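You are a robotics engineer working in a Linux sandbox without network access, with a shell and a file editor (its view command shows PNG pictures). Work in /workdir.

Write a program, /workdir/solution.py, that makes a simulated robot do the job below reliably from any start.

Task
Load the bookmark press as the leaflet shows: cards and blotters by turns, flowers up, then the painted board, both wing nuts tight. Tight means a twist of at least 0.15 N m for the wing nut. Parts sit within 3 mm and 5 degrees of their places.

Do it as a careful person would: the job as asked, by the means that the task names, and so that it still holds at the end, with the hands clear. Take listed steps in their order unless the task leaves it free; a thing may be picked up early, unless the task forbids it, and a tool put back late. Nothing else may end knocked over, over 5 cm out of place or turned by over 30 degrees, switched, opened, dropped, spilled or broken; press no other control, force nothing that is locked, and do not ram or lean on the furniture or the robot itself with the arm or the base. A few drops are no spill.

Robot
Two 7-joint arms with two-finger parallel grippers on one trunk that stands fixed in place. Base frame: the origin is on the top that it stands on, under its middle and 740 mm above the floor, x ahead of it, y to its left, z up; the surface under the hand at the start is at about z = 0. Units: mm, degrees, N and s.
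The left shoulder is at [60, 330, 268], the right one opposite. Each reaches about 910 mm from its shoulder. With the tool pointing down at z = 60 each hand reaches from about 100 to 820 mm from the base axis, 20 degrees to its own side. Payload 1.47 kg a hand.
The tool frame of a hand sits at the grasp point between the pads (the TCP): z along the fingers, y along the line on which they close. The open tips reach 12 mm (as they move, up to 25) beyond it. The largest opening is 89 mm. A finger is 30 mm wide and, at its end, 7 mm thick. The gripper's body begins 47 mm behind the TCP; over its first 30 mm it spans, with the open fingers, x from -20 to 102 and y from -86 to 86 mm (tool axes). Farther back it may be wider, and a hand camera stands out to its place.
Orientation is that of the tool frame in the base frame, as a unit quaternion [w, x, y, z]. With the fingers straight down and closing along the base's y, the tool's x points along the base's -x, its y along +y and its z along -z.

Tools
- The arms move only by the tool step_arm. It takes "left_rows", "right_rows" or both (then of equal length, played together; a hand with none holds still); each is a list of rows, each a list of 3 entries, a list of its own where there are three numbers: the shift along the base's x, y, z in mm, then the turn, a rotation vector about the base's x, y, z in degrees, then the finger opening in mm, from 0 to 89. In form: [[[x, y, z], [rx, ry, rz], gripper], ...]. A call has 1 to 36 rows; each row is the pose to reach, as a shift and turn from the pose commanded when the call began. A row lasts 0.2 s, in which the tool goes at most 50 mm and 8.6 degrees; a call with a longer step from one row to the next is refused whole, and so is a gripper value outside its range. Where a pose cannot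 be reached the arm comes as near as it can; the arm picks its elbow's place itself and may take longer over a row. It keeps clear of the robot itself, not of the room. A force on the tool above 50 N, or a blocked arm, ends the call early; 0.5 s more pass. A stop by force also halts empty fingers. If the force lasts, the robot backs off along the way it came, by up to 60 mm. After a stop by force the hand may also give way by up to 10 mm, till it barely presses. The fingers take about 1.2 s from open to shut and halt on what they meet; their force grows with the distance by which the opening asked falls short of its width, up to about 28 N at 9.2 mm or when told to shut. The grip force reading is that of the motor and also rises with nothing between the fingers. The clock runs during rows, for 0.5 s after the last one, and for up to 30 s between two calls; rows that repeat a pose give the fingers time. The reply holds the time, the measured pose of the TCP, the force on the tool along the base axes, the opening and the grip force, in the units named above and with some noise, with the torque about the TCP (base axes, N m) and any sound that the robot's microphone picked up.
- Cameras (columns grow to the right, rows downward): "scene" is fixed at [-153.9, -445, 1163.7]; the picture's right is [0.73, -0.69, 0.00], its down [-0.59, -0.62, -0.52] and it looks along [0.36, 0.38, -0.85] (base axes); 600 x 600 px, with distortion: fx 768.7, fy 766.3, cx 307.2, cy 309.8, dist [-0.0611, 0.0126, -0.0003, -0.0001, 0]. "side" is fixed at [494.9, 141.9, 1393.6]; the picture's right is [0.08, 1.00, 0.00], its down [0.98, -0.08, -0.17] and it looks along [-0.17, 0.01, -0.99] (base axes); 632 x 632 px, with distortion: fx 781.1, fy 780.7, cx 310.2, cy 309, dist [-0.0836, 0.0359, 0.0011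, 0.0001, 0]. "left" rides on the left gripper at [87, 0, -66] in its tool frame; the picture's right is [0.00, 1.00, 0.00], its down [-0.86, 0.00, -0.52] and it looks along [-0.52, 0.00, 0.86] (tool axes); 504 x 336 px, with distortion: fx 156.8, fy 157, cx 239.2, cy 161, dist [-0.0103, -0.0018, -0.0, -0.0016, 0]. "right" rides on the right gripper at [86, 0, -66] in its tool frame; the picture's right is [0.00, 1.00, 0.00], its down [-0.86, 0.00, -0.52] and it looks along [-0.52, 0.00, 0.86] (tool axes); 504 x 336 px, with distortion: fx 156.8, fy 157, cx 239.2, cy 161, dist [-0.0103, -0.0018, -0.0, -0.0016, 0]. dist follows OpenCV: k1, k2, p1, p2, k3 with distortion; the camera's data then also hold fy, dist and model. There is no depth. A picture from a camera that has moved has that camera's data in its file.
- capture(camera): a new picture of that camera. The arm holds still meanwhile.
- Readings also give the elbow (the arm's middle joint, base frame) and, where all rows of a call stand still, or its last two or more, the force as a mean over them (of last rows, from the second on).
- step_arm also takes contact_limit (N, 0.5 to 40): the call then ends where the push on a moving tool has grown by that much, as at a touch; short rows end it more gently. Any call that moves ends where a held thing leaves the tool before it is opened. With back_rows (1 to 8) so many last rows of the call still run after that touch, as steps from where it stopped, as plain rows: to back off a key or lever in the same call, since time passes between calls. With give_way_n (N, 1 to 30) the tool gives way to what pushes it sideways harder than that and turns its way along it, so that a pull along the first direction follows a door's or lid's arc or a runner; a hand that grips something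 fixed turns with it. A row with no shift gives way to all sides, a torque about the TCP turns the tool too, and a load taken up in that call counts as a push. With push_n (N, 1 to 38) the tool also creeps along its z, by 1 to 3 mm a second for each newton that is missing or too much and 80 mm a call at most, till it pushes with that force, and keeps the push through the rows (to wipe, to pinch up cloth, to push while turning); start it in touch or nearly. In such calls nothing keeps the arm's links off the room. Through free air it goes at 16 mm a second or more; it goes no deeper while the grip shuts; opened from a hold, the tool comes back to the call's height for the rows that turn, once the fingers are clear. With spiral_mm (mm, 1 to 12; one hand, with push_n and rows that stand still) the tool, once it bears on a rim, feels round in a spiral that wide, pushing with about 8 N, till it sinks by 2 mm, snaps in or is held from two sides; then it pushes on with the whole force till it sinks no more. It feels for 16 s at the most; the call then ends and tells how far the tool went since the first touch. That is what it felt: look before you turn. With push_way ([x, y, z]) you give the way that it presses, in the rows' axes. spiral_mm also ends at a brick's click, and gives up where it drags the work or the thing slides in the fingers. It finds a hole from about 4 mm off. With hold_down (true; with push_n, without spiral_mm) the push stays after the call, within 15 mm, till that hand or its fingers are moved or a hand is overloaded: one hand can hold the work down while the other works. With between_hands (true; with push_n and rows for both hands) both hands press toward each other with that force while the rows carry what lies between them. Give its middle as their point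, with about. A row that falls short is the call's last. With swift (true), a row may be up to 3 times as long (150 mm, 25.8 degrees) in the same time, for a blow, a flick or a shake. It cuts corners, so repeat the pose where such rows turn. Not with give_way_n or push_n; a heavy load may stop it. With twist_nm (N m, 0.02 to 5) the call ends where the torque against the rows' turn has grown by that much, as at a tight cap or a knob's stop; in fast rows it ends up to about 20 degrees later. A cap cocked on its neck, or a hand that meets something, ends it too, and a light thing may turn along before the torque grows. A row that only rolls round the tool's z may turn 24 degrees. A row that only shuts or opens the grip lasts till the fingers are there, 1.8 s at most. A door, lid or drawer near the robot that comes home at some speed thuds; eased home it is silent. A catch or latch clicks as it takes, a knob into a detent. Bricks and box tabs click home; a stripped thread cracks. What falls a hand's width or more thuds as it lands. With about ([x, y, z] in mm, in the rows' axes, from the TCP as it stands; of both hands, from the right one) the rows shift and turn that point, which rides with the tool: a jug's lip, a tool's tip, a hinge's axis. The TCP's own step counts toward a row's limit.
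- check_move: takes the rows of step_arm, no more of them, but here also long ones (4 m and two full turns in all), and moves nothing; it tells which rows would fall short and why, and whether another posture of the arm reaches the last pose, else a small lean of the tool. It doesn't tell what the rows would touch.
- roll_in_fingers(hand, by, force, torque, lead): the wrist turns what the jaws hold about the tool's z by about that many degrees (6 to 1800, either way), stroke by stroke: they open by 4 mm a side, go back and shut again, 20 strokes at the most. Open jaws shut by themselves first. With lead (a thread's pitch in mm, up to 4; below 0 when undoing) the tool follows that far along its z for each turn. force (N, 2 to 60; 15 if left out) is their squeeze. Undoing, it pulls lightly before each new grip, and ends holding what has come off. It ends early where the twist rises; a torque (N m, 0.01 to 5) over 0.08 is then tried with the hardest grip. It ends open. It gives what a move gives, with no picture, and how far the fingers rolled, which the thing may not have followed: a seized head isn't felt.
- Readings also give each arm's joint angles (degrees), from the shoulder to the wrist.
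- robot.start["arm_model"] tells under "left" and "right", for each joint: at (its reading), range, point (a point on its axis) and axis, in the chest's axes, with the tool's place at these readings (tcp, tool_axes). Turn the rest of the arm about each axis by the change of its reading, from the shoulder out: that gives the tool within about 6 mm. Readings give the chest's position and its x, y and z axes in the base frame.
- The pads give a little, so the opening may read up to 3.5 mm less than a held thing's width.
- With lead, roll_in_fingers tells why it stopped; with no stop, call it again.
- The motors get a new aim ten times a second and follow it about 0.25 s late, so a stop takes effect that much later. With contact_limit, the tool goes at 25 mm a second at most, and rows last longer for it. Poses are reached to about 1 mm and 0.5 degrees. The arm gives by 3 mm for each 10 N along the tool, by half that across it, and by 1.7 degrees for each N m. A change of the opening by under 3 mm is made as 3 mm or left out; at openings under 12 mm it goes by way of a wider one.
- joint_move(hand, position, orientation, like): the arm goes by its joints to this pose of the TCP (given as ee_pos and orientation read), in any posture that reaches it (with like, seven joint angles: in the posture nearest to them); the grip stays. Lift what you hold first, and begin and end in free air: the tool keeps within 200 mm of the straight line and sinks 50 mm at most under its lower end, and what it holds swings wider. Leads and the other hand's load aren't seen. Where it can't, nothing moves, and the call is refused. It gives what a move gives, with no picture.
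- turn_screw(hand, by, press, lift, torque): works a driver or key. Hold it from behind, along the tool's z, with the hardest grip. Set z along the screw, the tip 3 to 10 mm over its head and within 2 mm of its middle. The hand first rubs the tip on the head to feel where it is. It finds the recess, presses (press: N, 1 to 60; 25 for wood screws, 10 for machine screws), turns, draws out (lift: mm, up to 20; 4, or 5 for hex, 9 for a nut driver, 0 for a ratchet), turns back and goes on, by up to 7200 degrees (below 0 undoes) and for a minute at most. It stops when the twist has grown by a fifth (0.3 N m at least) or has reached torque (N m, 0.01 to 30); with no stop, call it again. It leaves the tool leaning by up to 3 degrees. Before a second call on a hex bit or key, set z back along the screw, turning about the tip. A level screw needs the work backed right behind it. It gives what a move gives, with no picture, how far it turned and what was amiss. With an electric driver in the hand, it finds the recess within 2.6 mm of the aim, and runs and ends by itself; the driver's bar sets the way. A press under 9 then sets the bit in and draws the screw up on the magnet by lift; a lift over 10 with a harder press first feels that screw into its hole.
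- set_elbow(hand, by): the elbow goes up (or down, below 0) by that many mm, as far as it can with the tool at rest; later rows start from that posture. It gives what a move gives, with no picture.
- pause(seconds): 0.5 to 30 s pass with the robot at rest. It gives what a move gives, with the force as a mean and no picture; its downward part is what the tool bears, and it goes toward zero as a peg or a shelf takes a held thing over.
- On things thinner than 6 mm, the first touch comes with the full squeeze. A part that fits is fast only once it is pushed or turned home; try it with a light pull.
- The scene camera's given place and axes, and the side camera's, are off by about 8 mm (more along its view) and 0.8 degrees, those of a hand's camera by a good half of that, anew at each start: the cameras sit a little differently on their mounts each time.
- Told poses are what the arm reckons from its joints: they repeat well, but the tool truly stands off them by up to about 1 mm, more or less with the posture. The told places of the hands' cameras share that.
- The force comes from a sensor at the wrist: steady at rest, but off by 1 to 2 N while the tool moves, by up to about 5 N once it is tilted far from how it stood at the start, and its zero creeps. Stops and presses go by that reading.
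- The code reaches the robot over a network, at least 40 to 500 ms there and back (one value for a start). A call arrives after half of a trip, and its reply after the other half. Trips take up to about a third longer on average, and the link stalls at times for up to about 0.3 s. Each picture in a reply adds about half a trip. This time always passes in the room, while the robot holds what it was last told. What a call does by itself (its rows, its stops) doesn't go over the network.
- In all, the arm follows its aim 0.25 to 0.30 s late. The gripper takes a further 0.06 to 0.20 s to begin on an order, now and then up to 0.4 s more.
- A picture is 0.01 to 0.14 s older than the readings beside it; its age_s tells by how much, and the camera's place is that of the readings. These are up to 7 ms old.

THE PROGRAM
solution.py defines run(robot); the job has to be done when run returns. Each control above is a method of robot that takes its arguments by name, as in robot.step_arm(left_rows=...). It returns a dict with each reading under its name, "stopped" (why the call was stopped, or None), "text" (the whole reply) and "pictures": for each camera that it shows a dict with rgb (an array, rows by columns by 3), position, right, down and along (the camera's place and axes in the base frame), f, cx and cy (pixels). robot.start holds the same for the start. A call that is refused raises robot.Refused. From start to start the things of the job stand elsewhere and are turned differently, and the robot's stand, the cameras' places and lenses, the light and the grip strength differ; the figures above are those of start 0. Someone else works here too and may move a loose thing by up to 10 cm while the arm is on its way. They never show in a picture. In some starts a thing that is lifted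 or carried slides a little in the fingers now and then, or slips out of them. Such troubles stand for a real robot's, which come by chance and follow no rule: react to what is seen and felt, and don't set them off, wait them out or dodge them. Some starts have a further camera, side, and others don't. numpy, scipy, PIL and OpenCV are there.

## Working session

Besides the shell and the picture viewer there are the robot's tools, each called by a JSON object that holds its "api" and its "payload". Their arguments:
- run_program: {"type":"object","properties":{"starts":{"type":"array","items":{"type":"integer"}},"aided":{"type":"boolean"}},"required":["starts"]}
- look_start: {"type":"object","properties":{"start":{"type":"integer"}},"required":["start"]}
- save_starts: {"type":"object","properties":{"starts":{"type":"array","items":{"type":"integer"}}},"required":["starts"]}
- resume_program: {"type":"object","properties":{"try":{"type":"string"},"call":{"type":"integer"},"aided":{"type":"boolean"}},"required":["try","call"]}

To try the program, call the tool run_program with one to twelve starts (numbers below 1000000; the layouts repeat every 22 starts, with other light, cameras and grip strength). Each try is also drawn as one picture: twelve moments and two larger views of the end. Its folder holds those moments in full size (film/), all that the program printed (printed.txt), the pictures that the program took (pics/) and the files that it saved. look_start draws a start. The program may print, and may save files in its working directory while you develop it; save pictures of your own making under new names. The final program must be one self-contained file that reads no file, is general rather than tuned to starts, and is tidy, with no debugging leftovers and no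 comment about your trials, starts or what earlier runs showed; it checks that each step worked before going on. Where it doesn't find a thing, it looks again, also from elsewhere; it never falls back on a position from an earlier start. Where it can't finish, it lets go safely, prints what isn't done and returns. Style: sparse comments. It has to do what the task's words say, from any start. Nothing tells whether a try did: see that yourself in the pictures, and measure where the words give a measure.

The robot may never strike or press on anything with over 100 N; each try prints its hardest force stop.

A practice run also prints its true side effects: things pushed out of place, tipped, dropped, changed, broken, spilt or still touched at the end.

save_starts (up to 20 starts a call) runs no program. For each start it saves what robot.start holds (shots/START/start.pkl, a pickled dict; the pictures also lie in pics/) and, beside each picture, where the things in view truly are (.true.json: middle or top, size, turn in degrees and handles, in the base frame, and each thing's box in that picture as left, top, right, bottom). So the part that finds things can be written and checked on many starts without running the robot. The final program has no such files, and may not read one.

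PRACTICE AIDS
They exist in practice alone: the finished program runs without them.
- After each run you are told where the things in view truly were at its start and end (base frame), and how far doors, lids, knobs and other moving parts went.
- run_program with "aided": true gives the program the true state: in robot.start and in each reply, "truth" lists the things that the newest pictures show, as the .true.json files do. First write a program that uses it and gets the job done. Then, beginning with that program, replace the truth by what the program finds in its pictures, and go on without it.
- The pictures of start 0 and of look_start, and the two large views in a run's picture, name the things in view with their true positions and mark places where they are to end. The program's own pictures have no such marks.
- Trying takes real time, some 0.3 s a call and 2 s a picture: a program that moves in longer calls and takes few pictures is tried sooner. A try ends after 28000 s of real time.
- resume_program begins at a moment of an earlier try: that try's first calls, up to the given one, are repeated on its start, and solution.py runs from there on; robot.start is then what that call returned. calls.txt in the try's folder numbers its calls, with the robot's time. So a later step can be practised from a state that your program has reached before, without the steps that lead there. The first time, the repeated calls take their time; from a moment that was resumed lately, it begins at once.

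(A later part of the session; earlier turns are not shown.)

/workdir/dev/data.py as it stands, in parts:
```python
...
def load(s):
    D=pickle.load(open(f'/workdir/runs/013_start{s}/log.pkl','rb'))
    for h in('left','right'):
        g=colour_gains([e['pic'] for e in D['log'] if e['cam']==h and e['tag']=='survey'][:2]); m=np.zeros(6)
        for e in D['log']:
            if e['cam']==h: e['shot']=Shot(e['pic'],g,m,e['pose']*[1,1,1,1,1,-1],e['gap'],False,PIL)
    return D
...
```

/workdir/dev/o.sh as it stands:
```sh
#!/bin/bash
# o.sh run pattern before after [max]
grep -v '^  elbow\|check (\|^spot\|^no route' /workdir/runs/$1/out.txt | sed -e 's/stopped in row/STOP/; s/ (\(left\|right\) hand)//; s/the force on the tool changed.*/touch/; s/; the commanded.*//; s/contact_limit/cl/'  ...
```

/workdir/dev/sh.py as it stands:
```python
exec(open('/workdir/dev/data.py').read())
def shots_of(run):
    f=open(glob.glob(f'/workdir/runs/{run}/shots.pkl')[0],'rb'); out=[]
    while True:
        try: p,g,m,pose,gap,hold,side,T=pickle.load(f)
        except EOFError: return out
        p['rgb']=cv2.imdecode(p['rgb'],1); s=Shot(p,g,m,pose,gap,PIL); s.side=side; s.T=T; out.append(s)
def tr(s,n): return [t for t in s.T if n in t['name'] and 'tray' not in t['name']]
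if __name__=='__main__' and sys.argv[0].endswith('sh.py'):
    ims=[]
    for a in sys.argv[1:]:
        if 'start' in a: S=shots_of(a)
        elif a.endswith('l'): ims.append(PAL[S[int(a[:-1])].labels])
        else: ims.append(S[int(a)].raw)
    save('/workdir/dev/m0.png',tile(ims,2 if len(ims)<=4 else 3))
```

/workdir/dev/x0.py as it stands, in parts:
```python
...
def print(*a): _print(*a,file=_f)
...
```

```bash
cd /workdir && dev/o.sh 022_start15 'nut right \[ 544' 6 3 | cut -c1-150;  dev/o.sh 022_start15 'grasp right \[ 154.9 -352.57' 12 14 | cut -c1-170; dev/o.sh 022_start18 'nut right \[ 520' 5 1 | cut -c1-150; grep -h "^room" runs/022_start15/out.txt runs/022_start18/out.txt | sort | uniq -c
```

```text
  l 657.3 [486.7 121.8 75.8 159.72 0.13 0.09] 88.7 [-0.3, 0.3, -0.1] 0.0    #116
nut left [550. 38. 7.] [543.63 27.88 0. 88.46 0. 0. ] [543.63 27.88 9. ] 0.19 ('T', [153.0, -346.0, 5.0], 10.0, 113)
  l 662.0 [ 329.3 600.9 331.1 -135.23 0.26 -0.02] 88.7 [0.0, -0.1, 0.3] 0.0   
  r 665.3 [ 462.4 -336.7 75.1 159.96 0.13 0.09] 88.4 [0.3, 0.3, 0.0] 0.01    #117
  r 667.1 [ 443.9 -390.1 75.6 159.96 0.13 0.09] 88.4 [0.2, 0.2, 0.2] 0.01    #118
  r 669.2 [ 479.8 -281.3 74.9 159.96 0.15 0.21] 88.4 [0.0, 0.0, 0.1] 0.01    #119
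nut right [ 544. -366. 7.] [ 541.3 -372.38 5.68 122.08 19.17 53.37] [ 546.48 -367.05 10.76] 0.23 ('T', [363.0, -635.0, 5.0], 23.0, 113)
  r 672.7 [344.9 -63.3 130.2 120.25 0.1 -0.06] 88.4 [0.2, 0.4, 0.2] 0.01   
  raised [-14.1 -12.4 56.7 141.7 14.6 46.1 91.5] [345.4 -64.5 130.1 120.16 -0.16 -0.04] #120
  r 677.1 [ 388.7 -89.5 120.4 -149.73 0.17 -0.19] 88.4 [0.3, -0.1, 0.1] 0.01   
  r 547.7 [ 187. -403.4 74.4 -80.34 20.27 0.08] 88.7 [0.7, 0.1, -1.0] 0.04    #98
  r 549.8 [ 223.9 -342.8 75.1 -60.36 20.04 0.08] 88.7 [0.2, 0.1, -0.8] 0.01    #99
  r 552.9 [ 183.3 -457.1 75.2 -100.32 20.19 -0.11] 88.7 [0.3, 0.5, -1.2] 0.02    #100
nut right [ 158. -344. 7.] [ 151.79 -338.06 8.61 9.81 0. 113. ] [ 153.2 -346.22 5.09] 0.65 ('T', [153.0, -346.0, 5.0], 10.0, 113)
  r 557.8 [ 407.1 -190.6 130.1 -60.26 0.06 0.1 ] 88.7 [0.1, -0.2, 0.3] 0.0    #101
  r 561.9 [ 400.7 -140. 119.4 -149.87 -0.14 0.08] 88.7 [-0.2, -0.2, 0.1] 0.0   
  r 564.9 [395.2 -89.1 109.5 119.84 0.02 0.26] 88.7 [0.0, -0.2, 0.1] 0.01    #102
  r 568.6 [ 372. -95.5 110.4 -139.76 0.07 0.15] 88.7 [-0.4, 0.3, 0.1] 0.0    #103
fit board 3 [ 388.74 -114.32 42.4 31.07 -0.06 -0.42] 0.99 1.0 0.57
bolts 6 6
press right 6 [ 388.74 -114.32 41. 31.07 0. 0. ]  ('T', [388.0, -115.0, 25.0], -149.0, 0)
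  r 572.2 [ 154.2 -352.2 74. 174.81 -24.98 -10.62] 88.7 [-0.4, 0.8, -0.5] 0.04   
grasp right [ 154.9 -352.57 33.57 174.81 -25. -10. ] 34 2.14 False
  r 573.8 [ 159.1 -352.9 75.7 174.19 -24.43 -10.15] 35.7 [8.2, 4.2, 0.8] -0.26   
  r 575.1 [ 159.3 -354.7 58.3 174.66 -24.72 -10. ] 35.7 [13.0, 1.5, 5.6] -0.33   
  r 576.8 [ 160.2 -354.6 45.9 174.5 -24.59 -9.85] 33.9 [-0.4, 0.5, -0.8] 0.02 {'cl': 3} STOP 6: touch
  r 577.7 [ 160.4 -354.4 47.5 174.6 -24.58 -9.75] 33.9 [0.6, 0.7, -1.7] 0.01   
  r 578.9 [ 160.5 -354.9 47.6 174.46 -24.47 -9.73] 10.4 [2.1, 1.5, -1.5] -0.01   
  r 579.7 [ 160.5 -354.9 47.6 174.46 -24.47 -9.73] 10.4 [2.1, 1.5, -1.4] -0.01   ['right hand out of reach, approached as far as the arm can']
TROUBLE the right hand did not arrive (out of reach)
  r 581.0 [ 160.5 -354.9 47.6 174.46 -24.47 -9.73] 10.4 [2.1, 1.4, -1.6] -0.02   
  r 582.4 [ 159.5 -354.6 47.5 174.46 -24.47 -9.73] 46.4 [-0.3, 0.6, -0.9] 0.03   
  r 583.4 [ 159.2 -354.5 77.3 174.48 -24.37 -9.86] 46.4 [-0.1, 0.7, -0.8] 0.04   
  r 586.0 [ 384.9 -515.4 329.9 150.2 -0.39 -0.13] 46.4 [0.1, 0.0, 0.1] -0.01   
  r 587.6 [ 384.2 -514.8 330.1 150.2 -0.25 -0.05] 88.4 [-0.3, -0.3, 0.1] 0.0   
  r 590.1 [ 314.5 -484.6 231.4 85.98 18.24 0.01] 88.4 [-1.1, -0.3, 1.3] 0.07   
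  raised [-35.6 -42. 14.5 153.8 -8.6 61. 73.4] [ 315.6 -484.2 232.6 86.21 18.39 -0.12] #104
nut left [538. 6. 7.] [531.69 -4.99 0. 87.23 0. 0. ] [531.69 -4.99 9. ] 0.17 ('T', [211.0, -443.0, 11.0], -77.0, 113)
  l 653.6 [ 330.5 599.7 330. -134.97 -0.12 -0.3 ] 88.8 [-0.2, -0.3, -0.5] 0.01   
  r 656.8 [ 438. -371. 75.8 159.96 0.09 -0.13] 88.4 [0.5, -0.5, -0.2] 0.02    #115
  r 658.5 [ 420.3 -424.7 75.8 159.96 0.09 -0.13] 88.4 [0.5, -0.6, -0.3] 0.03    #116
  r 660.6 [ 456.7 -315.7 75.1 159.96 0.11 -0.02] 88.4 [0.6, -0.3, -0.3] 0.01    #117
nut right [ 520. -400. 7.] [ 516.94 -403.18 6.03 122.93 24.22 59. ] [ 522.38 -397.39 10.26] 0.23 ('T', [211.0, -443.0, 11.0], -77.0, 113)
  r 664.8 [ 286.7 -154.5 130.2 179.66 -0. 0. ] 88.4 [0.5, -0.6, -0.3] 0.01    #118
      1 room (-728.0, 444.0) -890.0 536.0 -196.0 0.7828151
      1 room (-748.0, 444.0) -890.0 456.0 696.0 0.7449858
      1 room (-748.0, 444.0) -890.0 480.0 712.0 0.710444
      1 room (-748.0, 444.0) -890.0 536.0 -196.0 0.74128824
      1 room (-748.0, 444.0) -890.0 536.0 -196.0 0.7538612
      1 room (-748.0, 444.0) -890.0 536.0 -196.0 0.7710828
      1 room (-748.0, 444.0) -890.0 536.0 -196.0 0.77658135
      1 room (-748.0, 444.0) -890.0 536.0 -196.0 0.7801737
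      1 room (-748.0, 444.0) -890.0 536.0 -200.0 0.7590471
      1 room (-748.0, 444.0) -890.0 536.0 -200.0 0.77404153
      1 room (-748.0, 444.0) -890.0 536.0 -200.0 0.7825523
      1 room (-748.0, 448.0) -890.0 464.0 708.0 0.7296651
      1 room (-748.0, 448.0) -890.0 564.0 -124.0 0.777112
      1 room (-748.0, 448.0) -890.0 564.0 -124.0 0.7816693
      1 room (-748.0, 448.0) -890.0 564.0 -124.0 0.7829223
      1 room (-748.0, 448.0) -890.0 564.0 -124.0 0.79178
      1 room (-748.0, 448.0) -890.0 564.0 -124.0 0.7959157
      1 room (-748.0, 448.0) -890.0 564.0 -124.0 0.7993821
      1 room (-748.0, 448.0) -890.0 564.0 -128.0 0.77452135
      1 room (-748.0, 452.0) -890.0 476.0 712.0 0.7680656
      1 room (-752.0, 452.0) -890.0 480.0 712.0 0.7322278
```

```bash
cd /workdir && grep -n "^room" runs/022_start15/out.txt | head -4; for s in 0 1 2 3 5 7 8 9 10 13; do echo $s $(grep -h "^room" runs/022_start$s/out.txt | awk '{print $5,$6}' | uniq | tr '\n' ';'); done; grep -n -B6 -A3 "grasp right \[ 154.9 -352.57" runs/022_start15/out.txt | cut -c1-200; python dev/sh.py 022_start15 98 99 117 118 022_start18 115 116
```

```text
36:room (-752.0, 452.0) -890.0 480.0 712.0 0.7322278
624:room (-748.0, 448.0) -890.0 464.0 708.0 0.7296651
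823:room (-748.0, 448.0) -890.0 564.0 -124.0 0.7959157
915:room (-748.0, 448.0) -890.0 564.0 -124.0 0.7993821
0 524.0 156.0;528.0 148.0;528.0 152.0;
1 528.0 148.0;
2 524.0 32.0;528.0 36.0;528.0 32.0;524.0 36.0;528.0 32.0;
3 536.0 132.0;540.0 132.0;
5 472.0 204.0;480.0 200.0;
7 468.0 164.0;468.0 168.0;472.0 168.0;472.0 172.0;472.0 168.0;472.0 172.0;
8 528.0 204.0;
9 528.0 -32.0;532.0 -48.0;
10 536.0 148.0;
13 520.0 -36.0;520.0 -44.0;
575-shot 103
576-fit board 3 [ 388.74 -114.32 42.4 31.07 -0.06 -0.42] 0.99 1.0 0.57
577-bolts 6 6
578-press right 6 [ 388.74 -114.32 41. 31.07 0. 0. ]  ('T', [388.0, -115.0, 25.0], -149.0, 0)
579-  r 572.2 [ 154.2 -352.2 74. 174.81 -24.98 -10.62] 88.7 [-0.4, 0.8, -0.5] 0.04   
580-  elbow [-26.4 -41.2 6.7 177.5 7.9 70.6 -19.3] 0.5086909814733644
581:grasp right [ 154.9 -352.57 33.57 174.81 -25. -10. ] 34 2.14 False
582-  r 573.8 [ 159.1 -352.9 75.7 174.19 -24.43 -10.15] 35.7 [8.2, 4.2, 0.8] -0.26   
583-  r 575.1 [ 159.3 -354.7 58.3 174.66 -24.72 -10. ] 35.7 [13.0, 1.5, 5.6] -0.33   
584-  r 576.8 [ 160.2 -354.6 45.9 174.5 -24.59 -9.85] 33.9 [-0.4, 0.5, -0.8] 0.02 {'contact_limit': 3} stopped in row 6 (right hand): the force on the tool changed by as much as was asked (hand on the
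```

View /workdir/dev/m0.png

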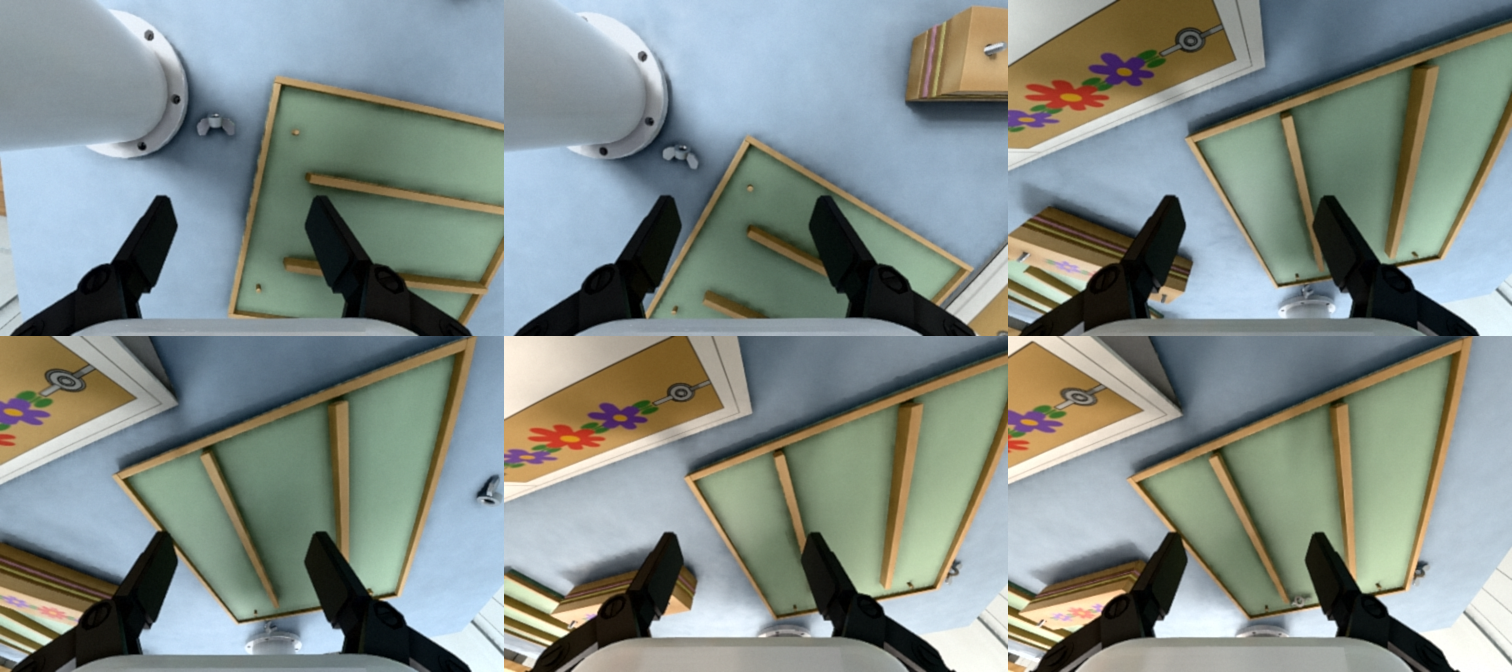

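```bash
cd /workdir && sed -n 584p runs/022_start15/out.txt; grep -h "(hand on\|(arm \|robot's body" runs/02[12]_*/out.txt | cut -c1-260 | sed 's/the force on the tool changed by as much as was asked/touch/; s/; the commanded.*//' | head -30; python - <<'E'
import pickle
s=pickle.load(open('shots/15/start.pkl','rb'))
print(s['arm_model']['right']['point'][:2], s['chest position'], s['chest axes'])
for k in (2,9,10,11,20):
    s=pickle.load(open(f'shots/{k}/start.pkl','rb'))
    print(k,s['arm_model']['right']['point'][:1], s['chest position'])
E
```

```text
  r 576.8 [ 160.2 -354.6 45.9 174.5 -24.59 -9.85] 33.9 [-0.4, 0.5, -0.8] 0.02 {'contact_limit': 3} stopped in row 6 (right hand): the force on the tool changed by as much as was asked (hand on the ro 
  check (row 21: the arm would meet the robot's body; short by 9.0 mm and 0.0 degrees; another pos
  check (row 23: the arm would meet the robot's body; short by 12.0 mm and 0.0 degrees; another po
  check (row 28: the arm would meet the robot's body; short by 38.0 mm and 0.0 degrees; another po
  check (row 29: the arm would meet the robot's body; short by 9.0 mm and 0.0 degrees; another pos
  check (row 24: the arm would meet the robot's body; short by 13.0 mm and 7.0 degrees; no clear p
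  check (row 26: the arm would meet the robot's body; short by 12.0 mm and 5.0 degrees; no clear p
  check (row 30: the arm would meet the robot's body; short by 13.0 mm and 2.0 degrees; no clear p
  check (row 32: the arm would meet the robot's body; short by 13.0 mm and 2.0 degrees; no clear p
  check (row 17: the arm would meet the robot's body; short by 35.0 mm and 0.0 degrees; no clear p
  check (row 19: the arm would meet the robot's body; short by 35.0 mm and 0.0 degrees; no clear p
  check (row 23: the arm would meet the robot's body; short by 30.0 mm and 0.0 degrees; no clear p
  check (row 25: the arm would meet the robot's body; short by 30.0 mm and 0.0 degrees; no clear p
  check (row 24: the arm would meet the robot's body; short by 62.0 mm and 0.0 degrees; no clear p
  check (row 25: the arm would meet the robot's body; short by 62.0 mm and 0.0 degrees; no clear p
  check (row 12: the arm would meet the robot's body; short by 23.0 mm and 0.0 degrees; no clear p
  check (row 14: the arm would meet the robot's body; short by 23.0 mm and 0.0 degrees; no clear p
  check (row 22: the arm would meet the robot's body; short by 62.0 mm and 0.0 degrees; no clear p
  check (row 1: the arm would meet the robot's body; short by 37.0 mm and 0.0 degrees; another pos
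  check (row 1: the arm would meet the robot's body; short by 37.0 mm and 0.0 degrees; another pos
  check (row 1: the arm would meet the robot's body; short by 37.0 mm and 0.0 degrees; another pos
  check (row 1: the arm would meet the robot's body; short by 37.0 mm and 0.0 degrees; another pos
  check (row 1: the arm would meet the robot's body; short by 74.0 mm and 0.0 degrees; another pos
  check (row 1: the arm would meet the robot's body; short by 74.0 mm and 0.0 degrees; another pos
  check (row 1: the arm would meet the robot's body; short by 37.0 mm and 0.0 degrees; another pos
  check (row 1: the arm would meet the robot's body; short by 37.0 mm and 0.0 degrees; another pos
  check (row 9: the arm would meet the robot's body; short by 12.0 mm and 1.0 degrees; no clear po
  check (row 11: the arm would meet the robot's body; short by 10.0 mm and 1.0 degrees; no clear p
  check (row 13: the arm would meet the robot's body; short by 7.0 mm and 1.0 degrees; no clear po
  check (row 15: the arm would meet the robot's body; short by 7.0 mm and 1.0 degrees; no clear po
  check (row 16: the arm would meet the robot's body; short by 11.0 mm and 12.0 degrees; another p
[[60.0, -330.0, 0.0], [60.0, -330.0, 0.0]] [-0.0, -0.2, 267.8] [[1.0, -0.0004, 0.0], [0.0004, 1.0, 0.0], [0.0, 0.0, 1.0]]
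2 [[60.0, -330.0, 0.0]] [-0.1, 0.1, 267.9]
9 [[60.0, -330.0, 0.0]] [0.1, -0.1, 268.1]
10 [[60.0, -330.0, 0.0]] [0.1, 0.1, 268.0]
11 [[60.0, -330.0, 0.0]] [0.0, -0.1, 268.1]
20 [[60.0, -330.0, 0.0]] [-0.0, 0.1, 267.7]
```

```bash
cd /workdir && ls runs/022_start15/film; grep -n "^  r 57[0-9]\|^  r 58[0-3]" runs/022_start15/out.txt | cut -c1-100 | head -3; dev/o.sh 022_start15 'grasp right \[ 154.94' 2 22 | cut -c1-200
```

```text
00_0s.png
01_55s.png
02_110s.png
03_181s.png
04_283s.png
05_433s.png
06_657s.png
07_812s.png
08_1006s.png
09_1243s.png
10_1531s.png
11_1877s.png
579:  r 572.2 [ 154.2 -352.2 74. 174.81 -24.98 -10.62] 88.7 [-0.4, 0.8, -0.5] 0.04   
582:  r 573.8 [ 159.1 -352.9 75.7 174.19 -24.43 -10.15] 35.7 [8.2, 4.2, 0.8] -0.26   
583:  r 575.1 [ 159.3 -354.7 58.3 174.66 -24.72 -10. ] 35.7 [13.0, 1.5, 5.6] -0.33   
  l 1042.9 [ 1.4 231.7 109.7 -72.96 16.68 0.11] 88.7 [0.5, -0.1, 0.5] 0.02   ['left hand out of reach, approached as far as the arm can']
  r 1045.5 [ 153.9 -352.3 74. 175.07 -25.28 -10.08] 88.7 [0.1, 0.3, -0.6] 0.05   
grasp right [ 154.94 -352.69 33.57 175.06 -25. -10. ] 34 2.14 False
  r 1047.3 [ 159.1 -352.6 76.1 174.45 -24.52 -10.2 ] 35.7 [8.9, 4.2, 1.3] -0.26   
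  r 1048.5 [ 159.5 -355. 58.3 174.9 -24.7 -10.06] 35.1 [13.0, 0.1, 5.7] -0.28   
  r 1050.2 [ 160.2 -355.7 47. 174.7 -24.35 -9.79] 33.9 [1.9, 0.8, -2.2] 0.01 {'cl': 3} STOP 6: touch
  r 1051.0 [ 160.2 -355.5 47.8 174.83 -24.45 -9.81] 33.9 [1.1, 0.4, -1.8] 0.01   
  r 1052.5 [ 160.8 -355.6 48.7 174.83 -24.45 -9.81] 9.9 [2.5, 1.0, -0.9] -0.01   
  r 1053.3 [ 160.8 -355.6 48.7 174.83 -24.45 -9.81] 9.9 [2.5, 0.8, -0.9] -0.02   ['right hand out of reach, approached as far as the arm can']
TROUBLE the right hand did not arrive (out of reach)
  r 1054.5 [ 160.8 -355.6 48.7 174.83 -24.45 -9.81] 9.9 [2.6, 1.0, -0.9] 0.0   
  r 1056.0 [ 160.2 -355.2 48.3 174.83 -24.45 -9.81] 46.1 [0.4, 0.4, -0.7] 0.05   
  r 1057.1 [ 159.8 -355.6 68.2 174.83 -24.45 -9.81] 46.1 [0.4, 0.7, -0.7] 0.07  STOP 2: the arm was blocked (arm near the robot's body)
TROUBLE the right hand did not arrive (STOP 2: the arm was blocked (arm near the robot's body)
  l 1058.6 [ 2.8 231.6 109.9 -73.05 16.83 0.13] 88.7 [0.4, 0.0, 0.6] 0.02   ['left hand out of reach, approached as far as the arm can']
  l 1059.4 [ 2.8 231.7 109.9 -72.96 16.68 0.11] 88.7 [0.3, 0.0, 0.4] 0.01   ['left hand out of reach, approached as far as the arm can']
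  l 1060.2 [ 2.8 231.7 109.9 -72.96 16.68 0.11] 88.7 [0.3, -0.1, 0.5] 0.01   ['left hand out of reach, approached as far as the arm can']
  r 1062.9 [ 385.7 -515.2 329.8 149.73 -0.14 -0.08] 46.1 [0.3, -0.3, 0.1] 0.01   
  l 1067.0 [173.6 138.4 220. 30.7 8.29 0.13] 88.7 [-0.3, -0.1, -0.1] -0.01   
  l 1070.4 [345.2 45.2 330.1 135.23 -0. 0. ] 88.7 [0.1, -0.1, -0.2] -0.01   
unwind left [ 56.4 -15. -9.9 115.5 -2.6 79.3 2.5]
  l 1074.9 [305.8 463.3 235.9 -84.9 19.65 -0.02] 88.7 [0.4, 0.1, 0.4] 0.02    #170
  l 1077.5 [ 363.5 271.7 224.6 -103.51 20.12 0.16] 88.7 [0.3, 0.0, 0.8] 0.02    #171
  l 1079.8 [ 286.9 35.7 229. -105.5 22.62 -0.03] 88.7 [0.3, -0.1, 0.8] 0.01    #172
  l 1082.0 [ 178.5 27.6 175.8 -104.67 20.48 -0.34] 88.7 [0.3, 0.2, 0.9] 0.01    #173
```

```bash
cd /workdir && for d in runs/0{18,19,20,21,22}_*; do [ -f $d/out.txt ] && grep "^  [lr] " $d/out.txt | grep -B3 "held thing left" | sed "s/stopped in row/STOP/; s/(.*//" | cut -c1-110 | sed "s|^|${d#runs/}|" ; done | head -120
```

```text
018_start0  r 463.7 [ 379.9 -113.4 39.7 89.19 -3.57 -0.14] 74.1 [0.5, 0.0, -0.7] 0.01 {'contact_limit': 4}  
018_start0  r 465.7 [ 380.5 -113.2 41. 89.59 -3.49 0.09] 55.9 [-0.3, -0.2, 2.1] 0.04   
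018_start0  r 467.1 [ 379.4 -113.8 65. 89.6 -3.49 -0.07] 55.9 [0.3, 0.0, -0.7] 0.0   
018_start0  r 468.4 [ 379.3 -113.5 73.1 89.68 -3.56 0.01] 51.3 [0.6, -0.4, -0.8] 0.01  STOP 1 
018_start1  r 304.2 [214.1 240.1 25.4 -1.26 0.11 -0. ] 62.9 [0.1, -0.1, 0.0] 0.01 {'contact_limit': 4}  
018_start1  r 306.6 [215. 240.2 20.5 -1.26 -0. 0. ] 62.9 [-0.1, 0.0, 0.5] 0.0 {'contact_limit': 3} STOP 9 
018_start1  r 307.6 [214.8 240.2 21.4 -1.26 0.11 -0. ] 62.9 [-0.3, -0.1, -0.2] -0.01   
018_start1  r 309.7 [215.1 241.5 25.1 -1.26 -0.11 0.69] 48.1 [0.2, -0.3, 1.4] 0.01  STOP 1 
018_start18  r 133.4 [ 412.2 -547.4 42.8 83.76 -4.39 -0.09] 74.0 [0.1, 0.0, 0.2] 0.01 {'contact_limit': 4}  
018_start18  r 135.3 [ 412.2 -547.4 42.7 83.76 -4.39 -0.09] 56.4 [0.3, -0.2, 0.1] -0.01   
018_start18  r 136.5 [ 411.9 -547.3 68.4 83.76 -4.31 -0.17] 56.4 [-0.2, -0.1, -0.7] 0.0   
018_start18  r 138.3 [ 391.1 -513.3 125.1 108.17 -4.01 -0.07] 49.6 [0.0, 0.0, 0.0] 0.0  STOP 6 
018_start18--
018_start18  r 193.1 [ 404. -512.4 50.6 -87.41 0.97 0.18] 56.0 [-0.8, 0.5, 2.7] 0.01   
018_start18  r 194.3 [ 403.3 -512. 75.1 -87.41 1.05 0.1 ] 56.0 [0.2, -0.1, -1.1] -0.01   
018_start18  r 199.3 [ 163.6 -138.6 48.2 -165.07 0.1 0.13] 56.0 [0.2, -0.1, -0.9] 0.01   
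018_start18  r 201.2 [ 164. -137. 34.6 -165.07 -0.01 0.11] 60.8 [0.2, -0.1, 0.0] 0.01 {'contact_limit': 3} STOP 7 
018_start18--
018_start18  l 227.9 [ 195.9 -110.7 150.1 -109.12 -0.15 -0.39] 56.0 [0.2, -0.2, 0.0] 0.0   
018_start18  l 230.2 [ 500.3 -166. 149.2 -89.19 0.49 -0.16] 56.0 [-0.3, -0.3, -0.4] 0.0   
018_start18  l 232.6 [ 348.7 -149.5 95. -89.19 0.24 -0.08] 56.0 [-0.4, -0.2, 0.2] 0.0   
018_start18  l 234.2 [ 350.1 -150. 76.1 -89.19 0.33 -0.16] 51.2 [-0.2, -0.3, 0.2] 0.0  STOP 2 
018_start7  r 190.5 [219.4 -67.9 33.3 -94.46 0.17 0.16] 73.6 [-0.3, -0.1, 0.1] 0.0 {'contact_limit': 4}  
018_start7  r 192.5 [219.4 -67.9 33.5 -94.46 0.17 0.16] 56.0 [-0.2, 0.0, 0.3] -0.01   
018_start7  r 193.7 [219. -67.2 58.7 -94.46 0.17 0.16] 56.0 [-0.1, 0.1, 0.0] -0.01   
018_start7  r 195.2 [218.7 -59.9 125.1 -89.11 0.16 0.16] 51.2 [0.1, 0.0, -0.3] 0.0  STOP 3 
018_start7--
018_start7  l 858.9 [ 493. -183.3 27.2 -166.11 44.74 0.25] 45.1 [0.0, -0.9, 1.0] 0.11 {'contact_limit': 3}  
018_start7  l 860.1 [ 493.3 -183. 27.9 -166.02 44.75 0.17] 36.1 [0.0, 0.7, 2.5] 0.12   
018_start7  l 861.3 [ 492.6 -183.1 57.2 -166.17 44.75 0.1 ] 36.1 [0.3, -0.7, 0.2] 0.09   
018_start7  l 863.2 [ 446.9 -211.4 124.7 -157.93 24.97 -0.07] 21.3 [-0.1, -0.4, 0.4] 0.04  STOP 6 
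019_start0  l 318.2 [388.1 436.9 65.9 90. -3.4 -0.16] 55.9 [0.3, 0.1, -0.4] 0.0   
019_start0  l 321.3 [313. 146.9 94.8 83.68 0.06 -0.41] 55.9 [0.3, 0.0, -0.2] -0.01   
019_start0  l 323.0 [314. 146.6 79.3 82.78 0.32 -0.02] 55.9 [0.3, 0.3, 0.2] -0.01   
019_start0  l 324.1 [314.1 146.4 76.2 82.78 0.32 -0.02] 49.8 [0.4, 0.1, -0.1] 0.0 {'contact_limit': 3} STOP 3 
019_start18  r 190.6 [521.5 196.6 20.7 105.11 -0. 0. ] 63.6 [0.2, -0.7, 5.2] 0.0 {'push_n': 5}  
019_start18  r 193.0 [521.1 197.1 22.4 105.27 -0.09 0.07] 56.0 [-1.0, -1.9, 8.4] 0.04 {'push_n': 8}  
019_start18  r 194.3 [520.5 196.5 41.4 105.21 -0. 0. ] 56.0 [0.2, -0.2, -0.3] -0.01   
019_start18  r 198.2 [283. 339.2 67.3 179.66 0. 0.11] 49.6 [0.3, -0.1, -0.2] 0.0  STOP 14 
019_start18--
019_start18  r 338.5 [520.1 197.4 21.6 90.16 -0.16 -0. ] 58.4 [-1.7, -0.7, 6.8] -0.11 {'push_n': 5}  
019_start18  r 340.8 [520.4 197.8 22.4 90.32 -0.32 -0. ] 56.0 [-1.7, -1.1, 8.4] -0.03 {'push_n': 8}  
019_start18  r 342.0 [519.9 195.5 41. 90.32 -0.32 -0. ] 56.0 [0.3, 0.1, -0.4] 0.0   
019_start18  r 344.1 [508.9 133.1 105.8 89.84 0.16 -0. ] 49.6 [0.7, -0.1, -0.2] 0.0  STOP 4 
019_start18--
019_start18  r 410.4 [521.3 207. 20.7 -89.19 0.16 0. ] 62.8 [0.3, -0.6, 4.7] 0.01 {'push_n': 5}  
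019_start18  r 412.8 [521.6 208.3 22.4 -89.27 -0. 0. ] 56.0 [-0.3, -1.9, 7.6] 0.01 {'push_n': 8}  
019_start18  r 414.1 [520.2 206.7 40.6 -89.35 -0.16 -0. ] 56.0 [0.5, -0.3, -0.3] 0.01   
019_start18  r 416.9 [417.2 263.3 105.2 -51.85 -0.2 -0.16] 49.6 [0.2, -0.3, -0.1] 0.0  STOP 8 
019_start5  r 1063.5 [194.3 60.7 53.7 -17.83 -0.13 -0.1 ] 36.7 [1.2, -0.3, -0.6] 0.0   
019_start5  r 1065.6 [194.6 61.1 35.4 -17.83 -0.11 0.02] 36.7 [1.0, -0.5, -0.5] -0.01 {'contact_limit': 3}  
019_start5  r 1067.5 [194.7 60.8 30.4 -17.83 -0.13 -0.1 ] 36.7 [1.0, -0.6, -0.3] -0.01 {'contact_limit': 3}  
019_start5  r 1069.7 [194.5 61.2 31.2 -17.49 -0.03 -0.23] 13.3 [1.0, -0.3, 0.1] -0.01  STOP 1 
021_start0  l 315.3 [302.6 446. 33.5 -90.32 -0.08 0.41] 74.1 [0.4, 0.2, 0.0] -0.01 {'contact_limit': 4}  
021_start0  l 317.3 [302.7 445.9 33.7 -90.32 0.32 -0. ] 55.9 [0.3, 0.1, 0.3] -0.02   
021_start0  l 318.7 [302.4 445.3 59.3 -90.32 0.32 -0. ] 55.9 [0.5, 0.1, -0.1] -0.01   
021_start0  l 321.9 [ 339.6 365. 126.8 -140.59 0.44 -0.21] 50.9 [0.1, 0.0, 0.1] -0.02  STOP 11 
021_start0--
021_start0  l 950.0 [379.4 -83.7 34.4 -90.16 0.16 -0. ] 74.1 [0.5, -0.2, -0.3] 0.0 {'contact_limit': 4}  
021_start0  l 952.1 [379.5 -83.6 34.6 -90.16 0.16 -0. ] 55.9 [0.4, -0.2, 0.0] 0.0   
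021_start0  l 953.5 [379.4 -83.2 59.2 -90.16 0.16 -0. ] 55.9 [0.5, -0.1, -0.5] -0.01   
021_start0  l 956.0 [ 342.7 -48.2 129.3 -121.85 -0.06 0.1 ] 51.3 [0.1, -0.6, -0.3] 0.0  STOP 8 
021_start18  r 226.1 [ 272.6 -474.7 34.8 90.97 -0.08 -0.08] 56.0 [0.2, 0.3, 0.3] 0.01   
021_start18  r 227.3 [ 271.9 -474.2 59.6 90.97 -0.24 -0.08] 56.0 [0.2, 0.2, -0.2] -0.01   
021_start18  r 231.4 [ 349.8 -325.7 121.4 172.89 0.11 -0.01] 56.0 [0.1, 0.1, 0.1] 0.01   
021_start18  r 234.2 [ 349.7 -176.8 107.4 -104.7 0.09 0.07] 58.4 [0.2, 0.2, 0.1] 0.03  STOP 12 
021_start20  r 702.0 [ 132.6 -256.3 54.9 38.87 45.11 9.9 ] 35.5 [5.1, 3.0, 2.1] 0.26   
021_start20  r 704.0 [ 128.7 -257.8 35.8 38.66 45.47 10.07] 34.8 [-0.8, 0.6, -0.1] 0.12 {'contact_limit': 3}  
021_start20  r 705.8 [ 128.5 -258. 30.5 38.76 45.27 10.18] 34.8 [-1.0, 0.5, 0.6] 0.13 {'contact_limit': 3}  
021_start20  r 707.9 [ 128.6 -257.7 30.6 38.62 45.3 10.12] 11.5 [-1.3, 0.8, 0.6] 0.17  STOP 1 
021_start4  r 1441.7 [174.9 51.4 29.2 -31.47 64.97 0.04] 44.8 [-1.6, 1.2, 1.6] 0.03   
021_start4  r 1443.4 [175.2 51.5 29.2 -31.25 64.99 0.18] 35.6 [-1.5, 1.2, 1.7] 0.02   
021_start4  r 1445.0 [175.3 51.1 59.2 -31.47 64.97 0.04] 36.0 [-1.4, 1.0, 1.4] 0.01   
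021_start4  r 1447.5 [165.8 54.5 105.4 -27.81 41.45 -0.26] 20.9 [-1.1, 0.8, 1.4] 0.01  STOP 6 
021_start7  r 330.1 [305.5 -73.5 34.5 -94.3 -0.16 0.01] 73.9 [0.0, -0.1, 0.2] 0.0 {'contact_limit': 4}  
021_start7  r 332.0 [305.5 -73.4 34.6 -94.3 -0.16 0.01] 56.0 [-0.2, -0.2, 0.8] 0.0   
021_start7  r 333.4 [305. -72.9 59.2 -94.3 -0.24 0.09] 56.0 [0.0, -0.2, -0.1] 0.0   
021_start7  r 335.5 [ 320.9 5.9 115.1 -131.44 -0.45 0.17] 50.4 [0.0, 0.1, 0.1] -0.01  STOP 8 
021_start7--
021_start7  r 414.2 [ 313.8 -29.4 62.8 -115.42 0.19 0.12] 56.0 [0.2, -0.1, -0.1] 0.0   
021_start7  r 418.2 [298.6 150. 97.6 161.94 0.64 -0.33] 56.0 [0.0, 0.1, 0.0] 0.0   
021_start7  r 422.6 [ 314.8 -27.6 65.2 -115.73 0.35 1.17] 56.0 [0.2, -0.1, 0.2] -0.01   
021_start7  r 424.4 [ 314.7 -28.3 50.6 -115.73 0.19 1.2 ] 49.3 [0.0, 0.2, 0.1] 0.0 {'contact_limit': 3} STOP 6 
021_start7--
021_start7  r 691.0 [ 308.8 -22.2 56.3 -115.84 -3.87 0.14] 73.6 [-0.1, -0.1, 0.0] 0.01   
021_start7  r 693.1 [ 308.8 -24.1 36.9 -115.84 -3.78 0.2 ] 73.6 [-0.6, -0.3, 1.2] 0.01 {'contact_limit': 4} STOP 6 
021_start7  r 694.9 [ 309. -23.9 36.4 -116.1 -3.7 0.53] 74.5 [-0.5, -1.7, 5.0] -0.05 {'push_n': 5}  
021_start7  r 697.3 [ 310.6 -21.2 42.2 -115.99 -3.59 -0.09] 51.2 [0.1, -1.1, 2.9] 0.01 {'push_n': 8} STOP 4 
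021_start7--
021_start7  r 707.3 [ 307.2 -17.7 55.6 -115.68 -4.1 0.27] 73.9 [-0.2, -0.3, 0.2] 0.01   
021_start7  r 709.4 [ 307. -19.5 36.7 -115.68 -4. 0.33] 73.9 [-0.7, -0.3, 0.8] -0.01 {'contact_limit': 4} STOP 6 
021_start7  r 711.2 [ 307.4 -19.5 35.8 -115.79 -3.87 0.55] 74.5 [-0.8, -2.1, 5.0] -0.09 {'push_n': 5}  
021_start7  r 713.5 [ 309.3 -17.8 42. -115.52 -3.82 0.03] 51.5 [0.1, -0.8, 3.0] 0.01 {'push_n': 8} STOP 6 
021_start7--
021_start7  r 723.3 [ 305.5 -15. 55.9 -115.42 -4.23 0.04] 73.9 [-0.2, -0.2, -0.1] 0.01   
021_start7  r 725.4 [ 305.5 -16.6 36.8 -115.42 -4.23 0.04] 73.9 [-0.5, -0.2, 0.4] 0.0 {'contact_limit': 4} STOP 6 
021_start7  r 727.2 [ 306. -16.7 36.1 -115.59 -4.06 0.42] 74.5 [-0.6, -2.0, 4.7] -0.09 {'push_n': 5}  
021_start7  r 729.5 [ 306.6 -15.8 42. -115.58 -4.07 0.01] 51.2 [0.6, -0.8, 1.2] -0.01 {'push_n': 8} STOP 5 
021_start7--
021_start7  l 793.2 [296.8 -19.9 56. 64.75 3.53 0.21] 73.9 [0.5, -1.0, 0.3] 0.02   
021_start7  l 795.4 [296.9 -21.2 36.1 64.83 3.62 -0.14] 73.9 [-0.3, -0.2, 1.7] 0.03 {'contact_limit': 4} STOP 6 
021_start7  l 797.2 [297.2 -21.9 35.4 64.88 3.46 -0.52] 74.5 [1.0, 0.6, 4.6] 0.07 {'push_n': 5}  
021_start7  l 799.0 [299. -22.7 42.8 64.99 3.81 -0.02] 47.6 [-0.2, 1.0, 2.7] 0.03 {'push_n': 8} STOP 1 
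021_start7--
021_start7  l 826.3 [294.6 -21.7 78.5 65.24 3.59 -0.29] 73.6 [0.6, -0.4, 0.9] 0.02   
021_start7  l 827.8 [295.3 -20. 55.6 65.24 3.59 -0.29] 73.6 [-0.2, -0.4, 0.5] 0.03   
021_start7  l 829.6 [296.2 -22.4 35.8 65.4 3.68 -0.22] 73.9 [0.7, 0.0, 3.9] 0.04 {'contact_limit': 4}  
021_start7  l 832.4 [297.7 -23.8 42.3 65.24 3.65 -0.39] 51.2 [-0.8, 0.7, 6.6] 0.0  STOP 1 
021_start7--
021_start7  l 841.5 [295. -22.7 78.8 65.41 4.17 0.09] 73.6 [0.7, -0.5, 0.5] 0.03   
021_start7  l 842.9 [295.8 -20.9 56.4 65.31 4.13 -0.07] 73.6 [0.4, -0.7, 0.3] 0.02   
021_start7  l 844.7 [295.7 -22.5 36. 65.4 3.53 -0.19] 73.9 [0.4, 0.7, 3.1] 0.09 {'contact_limit': 4}  
021_start7  l 847.0 [297. -24.1 41.7 65.41 4.01 0.12] 52.1 [-0.1, 0.7, 5.8] -0.02  STOP 1 
021_start7--
021_start7  r 946.5 [ 302. -11.7 56. -115.15 -3.92 -0.45] 73.6 [-0.1, 0.0, -0.1] 0.01   
021_start7  r 948.6 [ 300.6 -12.6 36.4 -114.75 -3.88 0.1 ] 73.6 [-0.7, 0.4, 1.3] 0.0 {'contact_limit': 4} STOP 6 
021_start7  r 950.4 [ 301.8 -13.1 36. -115.02 -3.81 0.43] 74.5 [-0.4, -1.5, 4.5] -0.05 {'push_n': 5}  
021_start7  r 952.3 [ 305.6 -11.4 43. -115.41 -3.69 -0.16] 51.2 [-0.2, -0.2, 0.1] 0.0 {'push_n': 8} STOP 2 
021_start7--
021_start7  r 980.2 [ 298.5 -4.6 55.1 -115.01 -4.19 0.18] 73.6 [-0.2, 0.2, -0.1] 0.01   
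```

```bash
cd /workdir && dev/o.sh 022_start7 'TROUBLE the fern slipped' 14 1 | cut -c1-170; dev/o.sh 022_start7 'TROUBLE the press is not' 12 1 | cut -c1-170;  dev/o.sh 022_start9 'TROUBLE' 16 1 | cut -c1-170
```

```text
  r 424.6 [307.3 -68.6 150.5 87.57 -0.17 -0.32] 88.8 [0.1, 0.1, 0.3] 0.0    #70
  r 426.1 [352.6 -72.2 109.8 107.98 0.07 0.09] 88.8 [0.4, 0.3, -0.2] 0.0    #71
fit fern 2 [305.65 -78.18 20.51 86.55 0.18 -1.15] 0.88 1.0 1.0
sheet [305.65 -78.18 20.51 86.55 0.18 -1.15] ('T', [305.0, -78.0, 19.0], -94.0, 0)
  r 428.3 [305.1 -82.3 79. 86.76 0.16 -0. ] 66.1 [-0.1, 0.1, 0.2] 0.01   
grasp [-4. -0.28 13.8 0. 0. 1.15] [0. 0. 0. 0.21 0.27 0.27 0.29 0.05 0.15 0. 0. 0.1 0.35 0.41 0.42 0.33 0.02 0.04] #72
fit fern 1 [305.3 -77.93 20.57 86.55 0.14 -1.14] 0.82 1.0 1.0
  r 429.7 [305.2 -82.4 57. 86.92 0.08 0.08] 66.1 [0.0, -0.1, 0.1] -0.01   
  r 431.5 [305.6 -82.5 34. 86.35 0.16 -0.01] 66.1 [0.1, -0.1, 0.1] 0.0 {'cl': 4}  
  r 433.2 [304.7 -82.1 34.2 86.35 0.08 0.08] 56.0 [0.2, 0.4, 0.5] 0.0   
  r 434.5 [305.5 -82.3 59.3 86.35 0.08 0.08] 56.0 [0.0, -0.2, 0.0] 0.0   
  r 438.8 [ 340.6 -49.7 300.9 -151.29 0.39 -0.14] 50.4 [-0.1, -0.1, 0.2] -0.02  STOP 18: the held thing left the tool
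unwind right [ 42.7 -16.3 2. 121.8 0.5 74.1 15.8]
  r 441.2 [295.7 149.1 82.5 164.02 0.11 -0.02] 50.4 [-0.3, 0.0, 0.2] -0.01   
TROUBLE the fern slipped out
  r 442.4 [295.7 148.7 82.4 164.13 0.23 -0.03] 50.4 [0.1, 0.1, 0.1] -0.01   
  r 297.2 [295.7 149.3 70.6 162.86 0.34 -0.05] 66.1 [0.0, 0.1, -0.2] 0.0   
  r 298.4 [295.7 149.5 70.6 162.86 0.34 -0.05] 88.8 [-0.2, 0.2, -0.2] 0.0   
  r 299.7 [284. 150.6 129.6 162.64 -0.15 -0.21] 88.8 [0.0, -0.2, 0.1] -0.01    #45
  r 300.9 [283.6 126.4 110.1 162.86 -0.13 -0.1 ] 88.8 [-0.5, 0.1, 0.0] 0.0    #46
fit daisy 2 [291.89 150.63 19.53 163.64 0.11 0.01] 1.0 1.0 0.93
bolts 12 0
fit daisy 2 [291.89 150.64 19.51 163.64 0.12 0.01] 1.0 1.0 0.93
bolts 12 0
fit daisy 2 [291.89 150.64 19.51 163.64 0.12 0.01] 1.0 1.0 0.93
bolts 12 0
fit card 2 [291.57 150.58 18. 163.11 0. 0. ] 0.0 0.0 0.06
fit card 2 [296.21 162.65 18.05 157.38 -0. -0. ] 0.0 0.02 0.03
TROUBLE the press is not as it should be
  r 306.0 [ 384.9 -514.9 330. 150.09 -0. 0. ] 88.8 [0.4, 0.4, 0.3] 0.01   
  r 906.6 [ 384.6 -515.3 330.6 149.87 -0.17 -0.19] 88.9 [-0.3, -0.3, -0.3] -0.02   
  joints [-29.65 -20.43 -0. 120.61 -0. 79.82 0.36] [-29.7 -20.5 0. 120.6 0.2 79.8 0.3]
  l 912.8 [145.2 -48.9 130.2 99.9 -0.22 -0.26] 88.9 [-0.3, 0.3, 0.5] 0.01   
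  raised [ 21.2 -12.4 55.9 141.8 14. 46.1 -13.4] [145.4 -49.6 130.7 99.9 0.01 -0.16] #108
  l 918.4 [142.9 -89.4 109.3 -19.92 0.04 0.23] 88.9 [0.0, 0.2, 0.3] 0.02    #109
  l 922.5 [135.6 -89.2 109.8 90.4 -0.08 0.08] 88.9 [0.7, 0.4, 0.3] 0.01   
  l 926.1 [ 129.1 -90.1 110.1 -159.96 -0.06 0.34] 88.9 [0.0, 0.0, 0.5] 0.01    #110
fit board 3 [ 137.18 -112.91 43.52 -170.66 0.12 0.23] 0.86 0.96 0.58
bolts 4 4
press left 6 [ 137.18 -112.91 41. -170.66 0. 0. ]  ('T', [136.0, -114.0, 25.0], 9.0, 0)
  l 929.7 [344.8 45.5 330.1 135.33 0.15 0.06] 88.9 [-0.1, 0.5, 0.7] 0.01   
unwind left [ 31.4 -15.4 11.6 115.8 3.3 79.1 -2.7]
  l 930.7 [344.5 44.6 330.1 134.87 0.26 0.02] 88.9 [0.0, 0.2, 0.7] 0.01   
unwind left [ 31.5 -15.3 11.7 115.7 3.2 79.1 -2.9]
  l 931.7 [344.5 44.6 330.1 134.87 0.26 0.02] 88.9 [0.0, 0.2, 0.5] 0.01   
unwind left [ 31.5 -15.3 11.7 115.7 3.2 79.1 -2.9]
TROUBLE the left hand finds no way there
  l 935.9 [ 330.4 598.9 329.5 -135.23 -0.11 -0.04] 88.9 [0.3, 0.3, 0.6] 0.01   
```

```bash
cd /workdir && grep -A12 "r 434.5" runs/022_start7/out.txt | cut -c1-200; grep -B2 "r 428.3" runs/022_start7/out.txt | cut -c1-200;  grep -A1 "r 428.3" runs/022_start7/out.txt | cut -c1-200; echo; grep -A22 "l 926.1" runs/022_start9/out.txt | cut -c1-200; grep "^nut\|^grasp [lr]" runs/022_start9/out.txt | cut -c1-170; python dev/sh.py 022_start7 45 46 45l 46l
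```

```text
  r 434.5 [305.5 -82.3 59.3 86.35 0.08 0.08] 56.0 [0.0, -0.2, 0.0] 0.0   
no route right [296.07 148.98 67.18 163.88 -0.1 0. ] 0 [ 29.7 -3.6 15.9 153.4 1.8 30.2 137.6]
  r 438.8 [ 340.6 -49.7 300.9 -151.29 0.39 -0.14] 50.4 [-0.1, -0.1, 0.2] -0.02  stopped in row 18 (right hand): the held thing left the tool; the commanded pose is now the measured ['heard']
unwind right [ 42.7 -16.3 2. 121.8 0.5 74.1 15.8]
  r 441.2 [295.7 149.1 82.5 164.02 0.11 -0.02] 50.4 [-0.3, 0.0, 0.2] -0.01   
  elbow [ 52.9 23.2 11.7 112.4 -6.7 45. 84.4] 0.7964227215799156
TROUBLE the fern slipped out
  r 442.4 [295.7 148.7 82.4 164.13 0.23 -0.03] 50.4 [0.1, 0.1, 0.1] -0.01   
  r 443.7 [295.7 148.7 82.3 164.13 0.11 -0.02] 68.3 [0.1, 0.2, -0.1] -0.01   
  r 444.7 [295.5 149.1 112.3 164.13 0.11 -0.02] 68.3 [-0.3, 0.1, -0.2] -0.01   
  r 449.4 [ 385. -514. 330.1 150.09 -0.02 0.36] 68.3 [0.0, 0.0, 0.2] 0.0   
  joints [-29.64 -20.41 0.01 120.62 -0. 79.8 0.37] [-29.5 -20.6 0. 120.7 -0.2 79.7 0.4]
  r 453.3 [ 384.6 -515.1 330. 150.09 0.17 0.19] 88.8 [-0.2, 0.1, 0.2] 0.0   
fit fern 2 [305.65 -78.18 20.51 86.55 0.18 -1.15] 0.88 1.0 1.0
sheet [305.65 -78.18 20.51 86.55 0.18 -1.15] ('T', [305.0, -78.0, 19.0], -94.0, 0)
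  r 428.3 [305.1 -82.3 79. 86.76 0.16 -0. ] 66.1 [-0.1, 0.1, 0.2] 0.01   
  r 428.3 [305.1 -82.3 79. 86.76 0.16 -0. ] 66.1 [-0.1, 0.1, 0.2] 0.01   
  elbow [ 30.3 -7.3 15.4 152.8 3.3 34.5 136.1] 0.1675144015554224

  l 926.1 [ 129.1 -90.1 110.1 -159.96 -0.06 0.34] 88.9 [0.0, 0.0, 0.5] 0.01   
  elbow [ 38.9 2.5 41.8 136.2 -2.4 41.7 102.5] 0.2201457208429929
shot 110
fit board 3 [ 137.18 -112.91 43.52 -170.66 0.12 0.23] 0.86 0.96 0.58
bolts 4 4
press left 6 [ 137.18 -112.91 41. -170.66 0. 0. ]  ('T', [136.0, -114.0, 25.0], 9.0, 0)
  l 929.7 [344.8 45.5 330.1 135.33 0.15 0.06] 88.9 [-0.1, 0.5, 0.7] 0.01   
unwind left [ 31.4 -15.4 11.6 115.8 3.3 79.1 -2.7]
  l 930.7 [344.5 44.6 330.1 134.87 0.26 0.02] 88.9 [0.0, 0.2, 0.7] 0.01   
unwind left [ 31.5 -15.3 11.7 115.7 3.2 79.1 -2.9]
  l 931.7 [344.5 44.6 330.1 134.87 0.26 0.02] 88.9 [0.0, 0.2, 0.5] 0.01   
unwind left [ 31.5 -15.3 11.7 115.7 3.2 79.1 -2.9]
TROUBLE the left hand finds no way there
  l 935.9 [ 330.4 598.9 329.5 -135.23 -0.11 -0.04] 88.9 [0.3, 0.3, 0.6] 0.01   
  joints [-45.02 -18.87 0. 119.27 0. 79.6 -0.01] [-44.3 -18.8 -0.7 119.2 -0.1 79.7 -0.1]
  l 940.5 [309.7 466.1 241.7 -92.15 21.94 -0. ] 88.9 [0.2, 0.1, 0.4] 0.03   
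  elbow [-46.5 -52.6 28. 156.5 3.1 61.7 60.2] 26.160642232912778
  raised [-29.5 -47.5 13.5 156.2 -11.4 62.7 72.8] [309.8 466.5 242.5 -92.21 21.68 0.07]
shot 111
  l 944.1 [331.6 230.6 247.4 -97.2 18.27 0.16] 88.9 [0.0, 0.3, 0.4] 0.02   
  elbow [-15.4 -42.5 39.4 143. 7.5 75. 95.9] 34.028058209495214
  raised [ 14. -32.9 16. 142.9 -8.8 75.2 112.6] [331.7 230.7 247.6 -97.18 18.19 0.25]
shot 112
nut right [ 152. -270. 7.] [ 144.92 -269.17 8.61 108.93 0. 113. ] [ 152.76 -266.48 5.09] 0.53 ('T', [153.0, -267.0, 5.0], 110.0, 113)
grasp left [ 169.46 -260.75 25.11 18.93 65. 0. ] 45 0.13 True
nut right [ 415. -135. 0.] [ 410.19 -138.3 0. 120.63 0. 0. ] [ 410.19 -138.3 9. ] 0.32 ('T', [410.0, -138.0, 10.0], 120.0, 0)
nut right [ 538. -254. 7.] [ 530.8 -250.76 8.61 121.12 0. 113. ] [ 537.9 -246.48 5.09] 0.25 ('T', [217.0, -101.0, 52.0], -73.0, 0)
nut right [ 180. -522. 7.] [ 172.69 -525.48 8.61 131.94 0. 113. ] [ 178.85 -519.95 5.09] 0.48 ('T', [178.0, -521.0, 5.0], 131.0, 113)
grasp right [ 183.78 -515.52 28.39 -138.06 15. 0. ] 45 0.13 False
nut left [ 340. -135. 0.] [ 335.88 -142.47 8.61 150.13 0. 113. ] [ 340. -135.28 5.09] 0.67 ('T', [340.0, -136.0, 6.0], 150.0, 101)
grasp left [ 348.8 -119.97 25.11 60.13 65. 0. ] 45 0.13 True
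nut left [ 385. -105. 0.] [ 382.54 -107.04 0. 149.65 0. 0. ] [ 382.54 -107.04 9. ] 0.37 ('T', [383.0, -108.0, 10.0], 150.0, 0)
```

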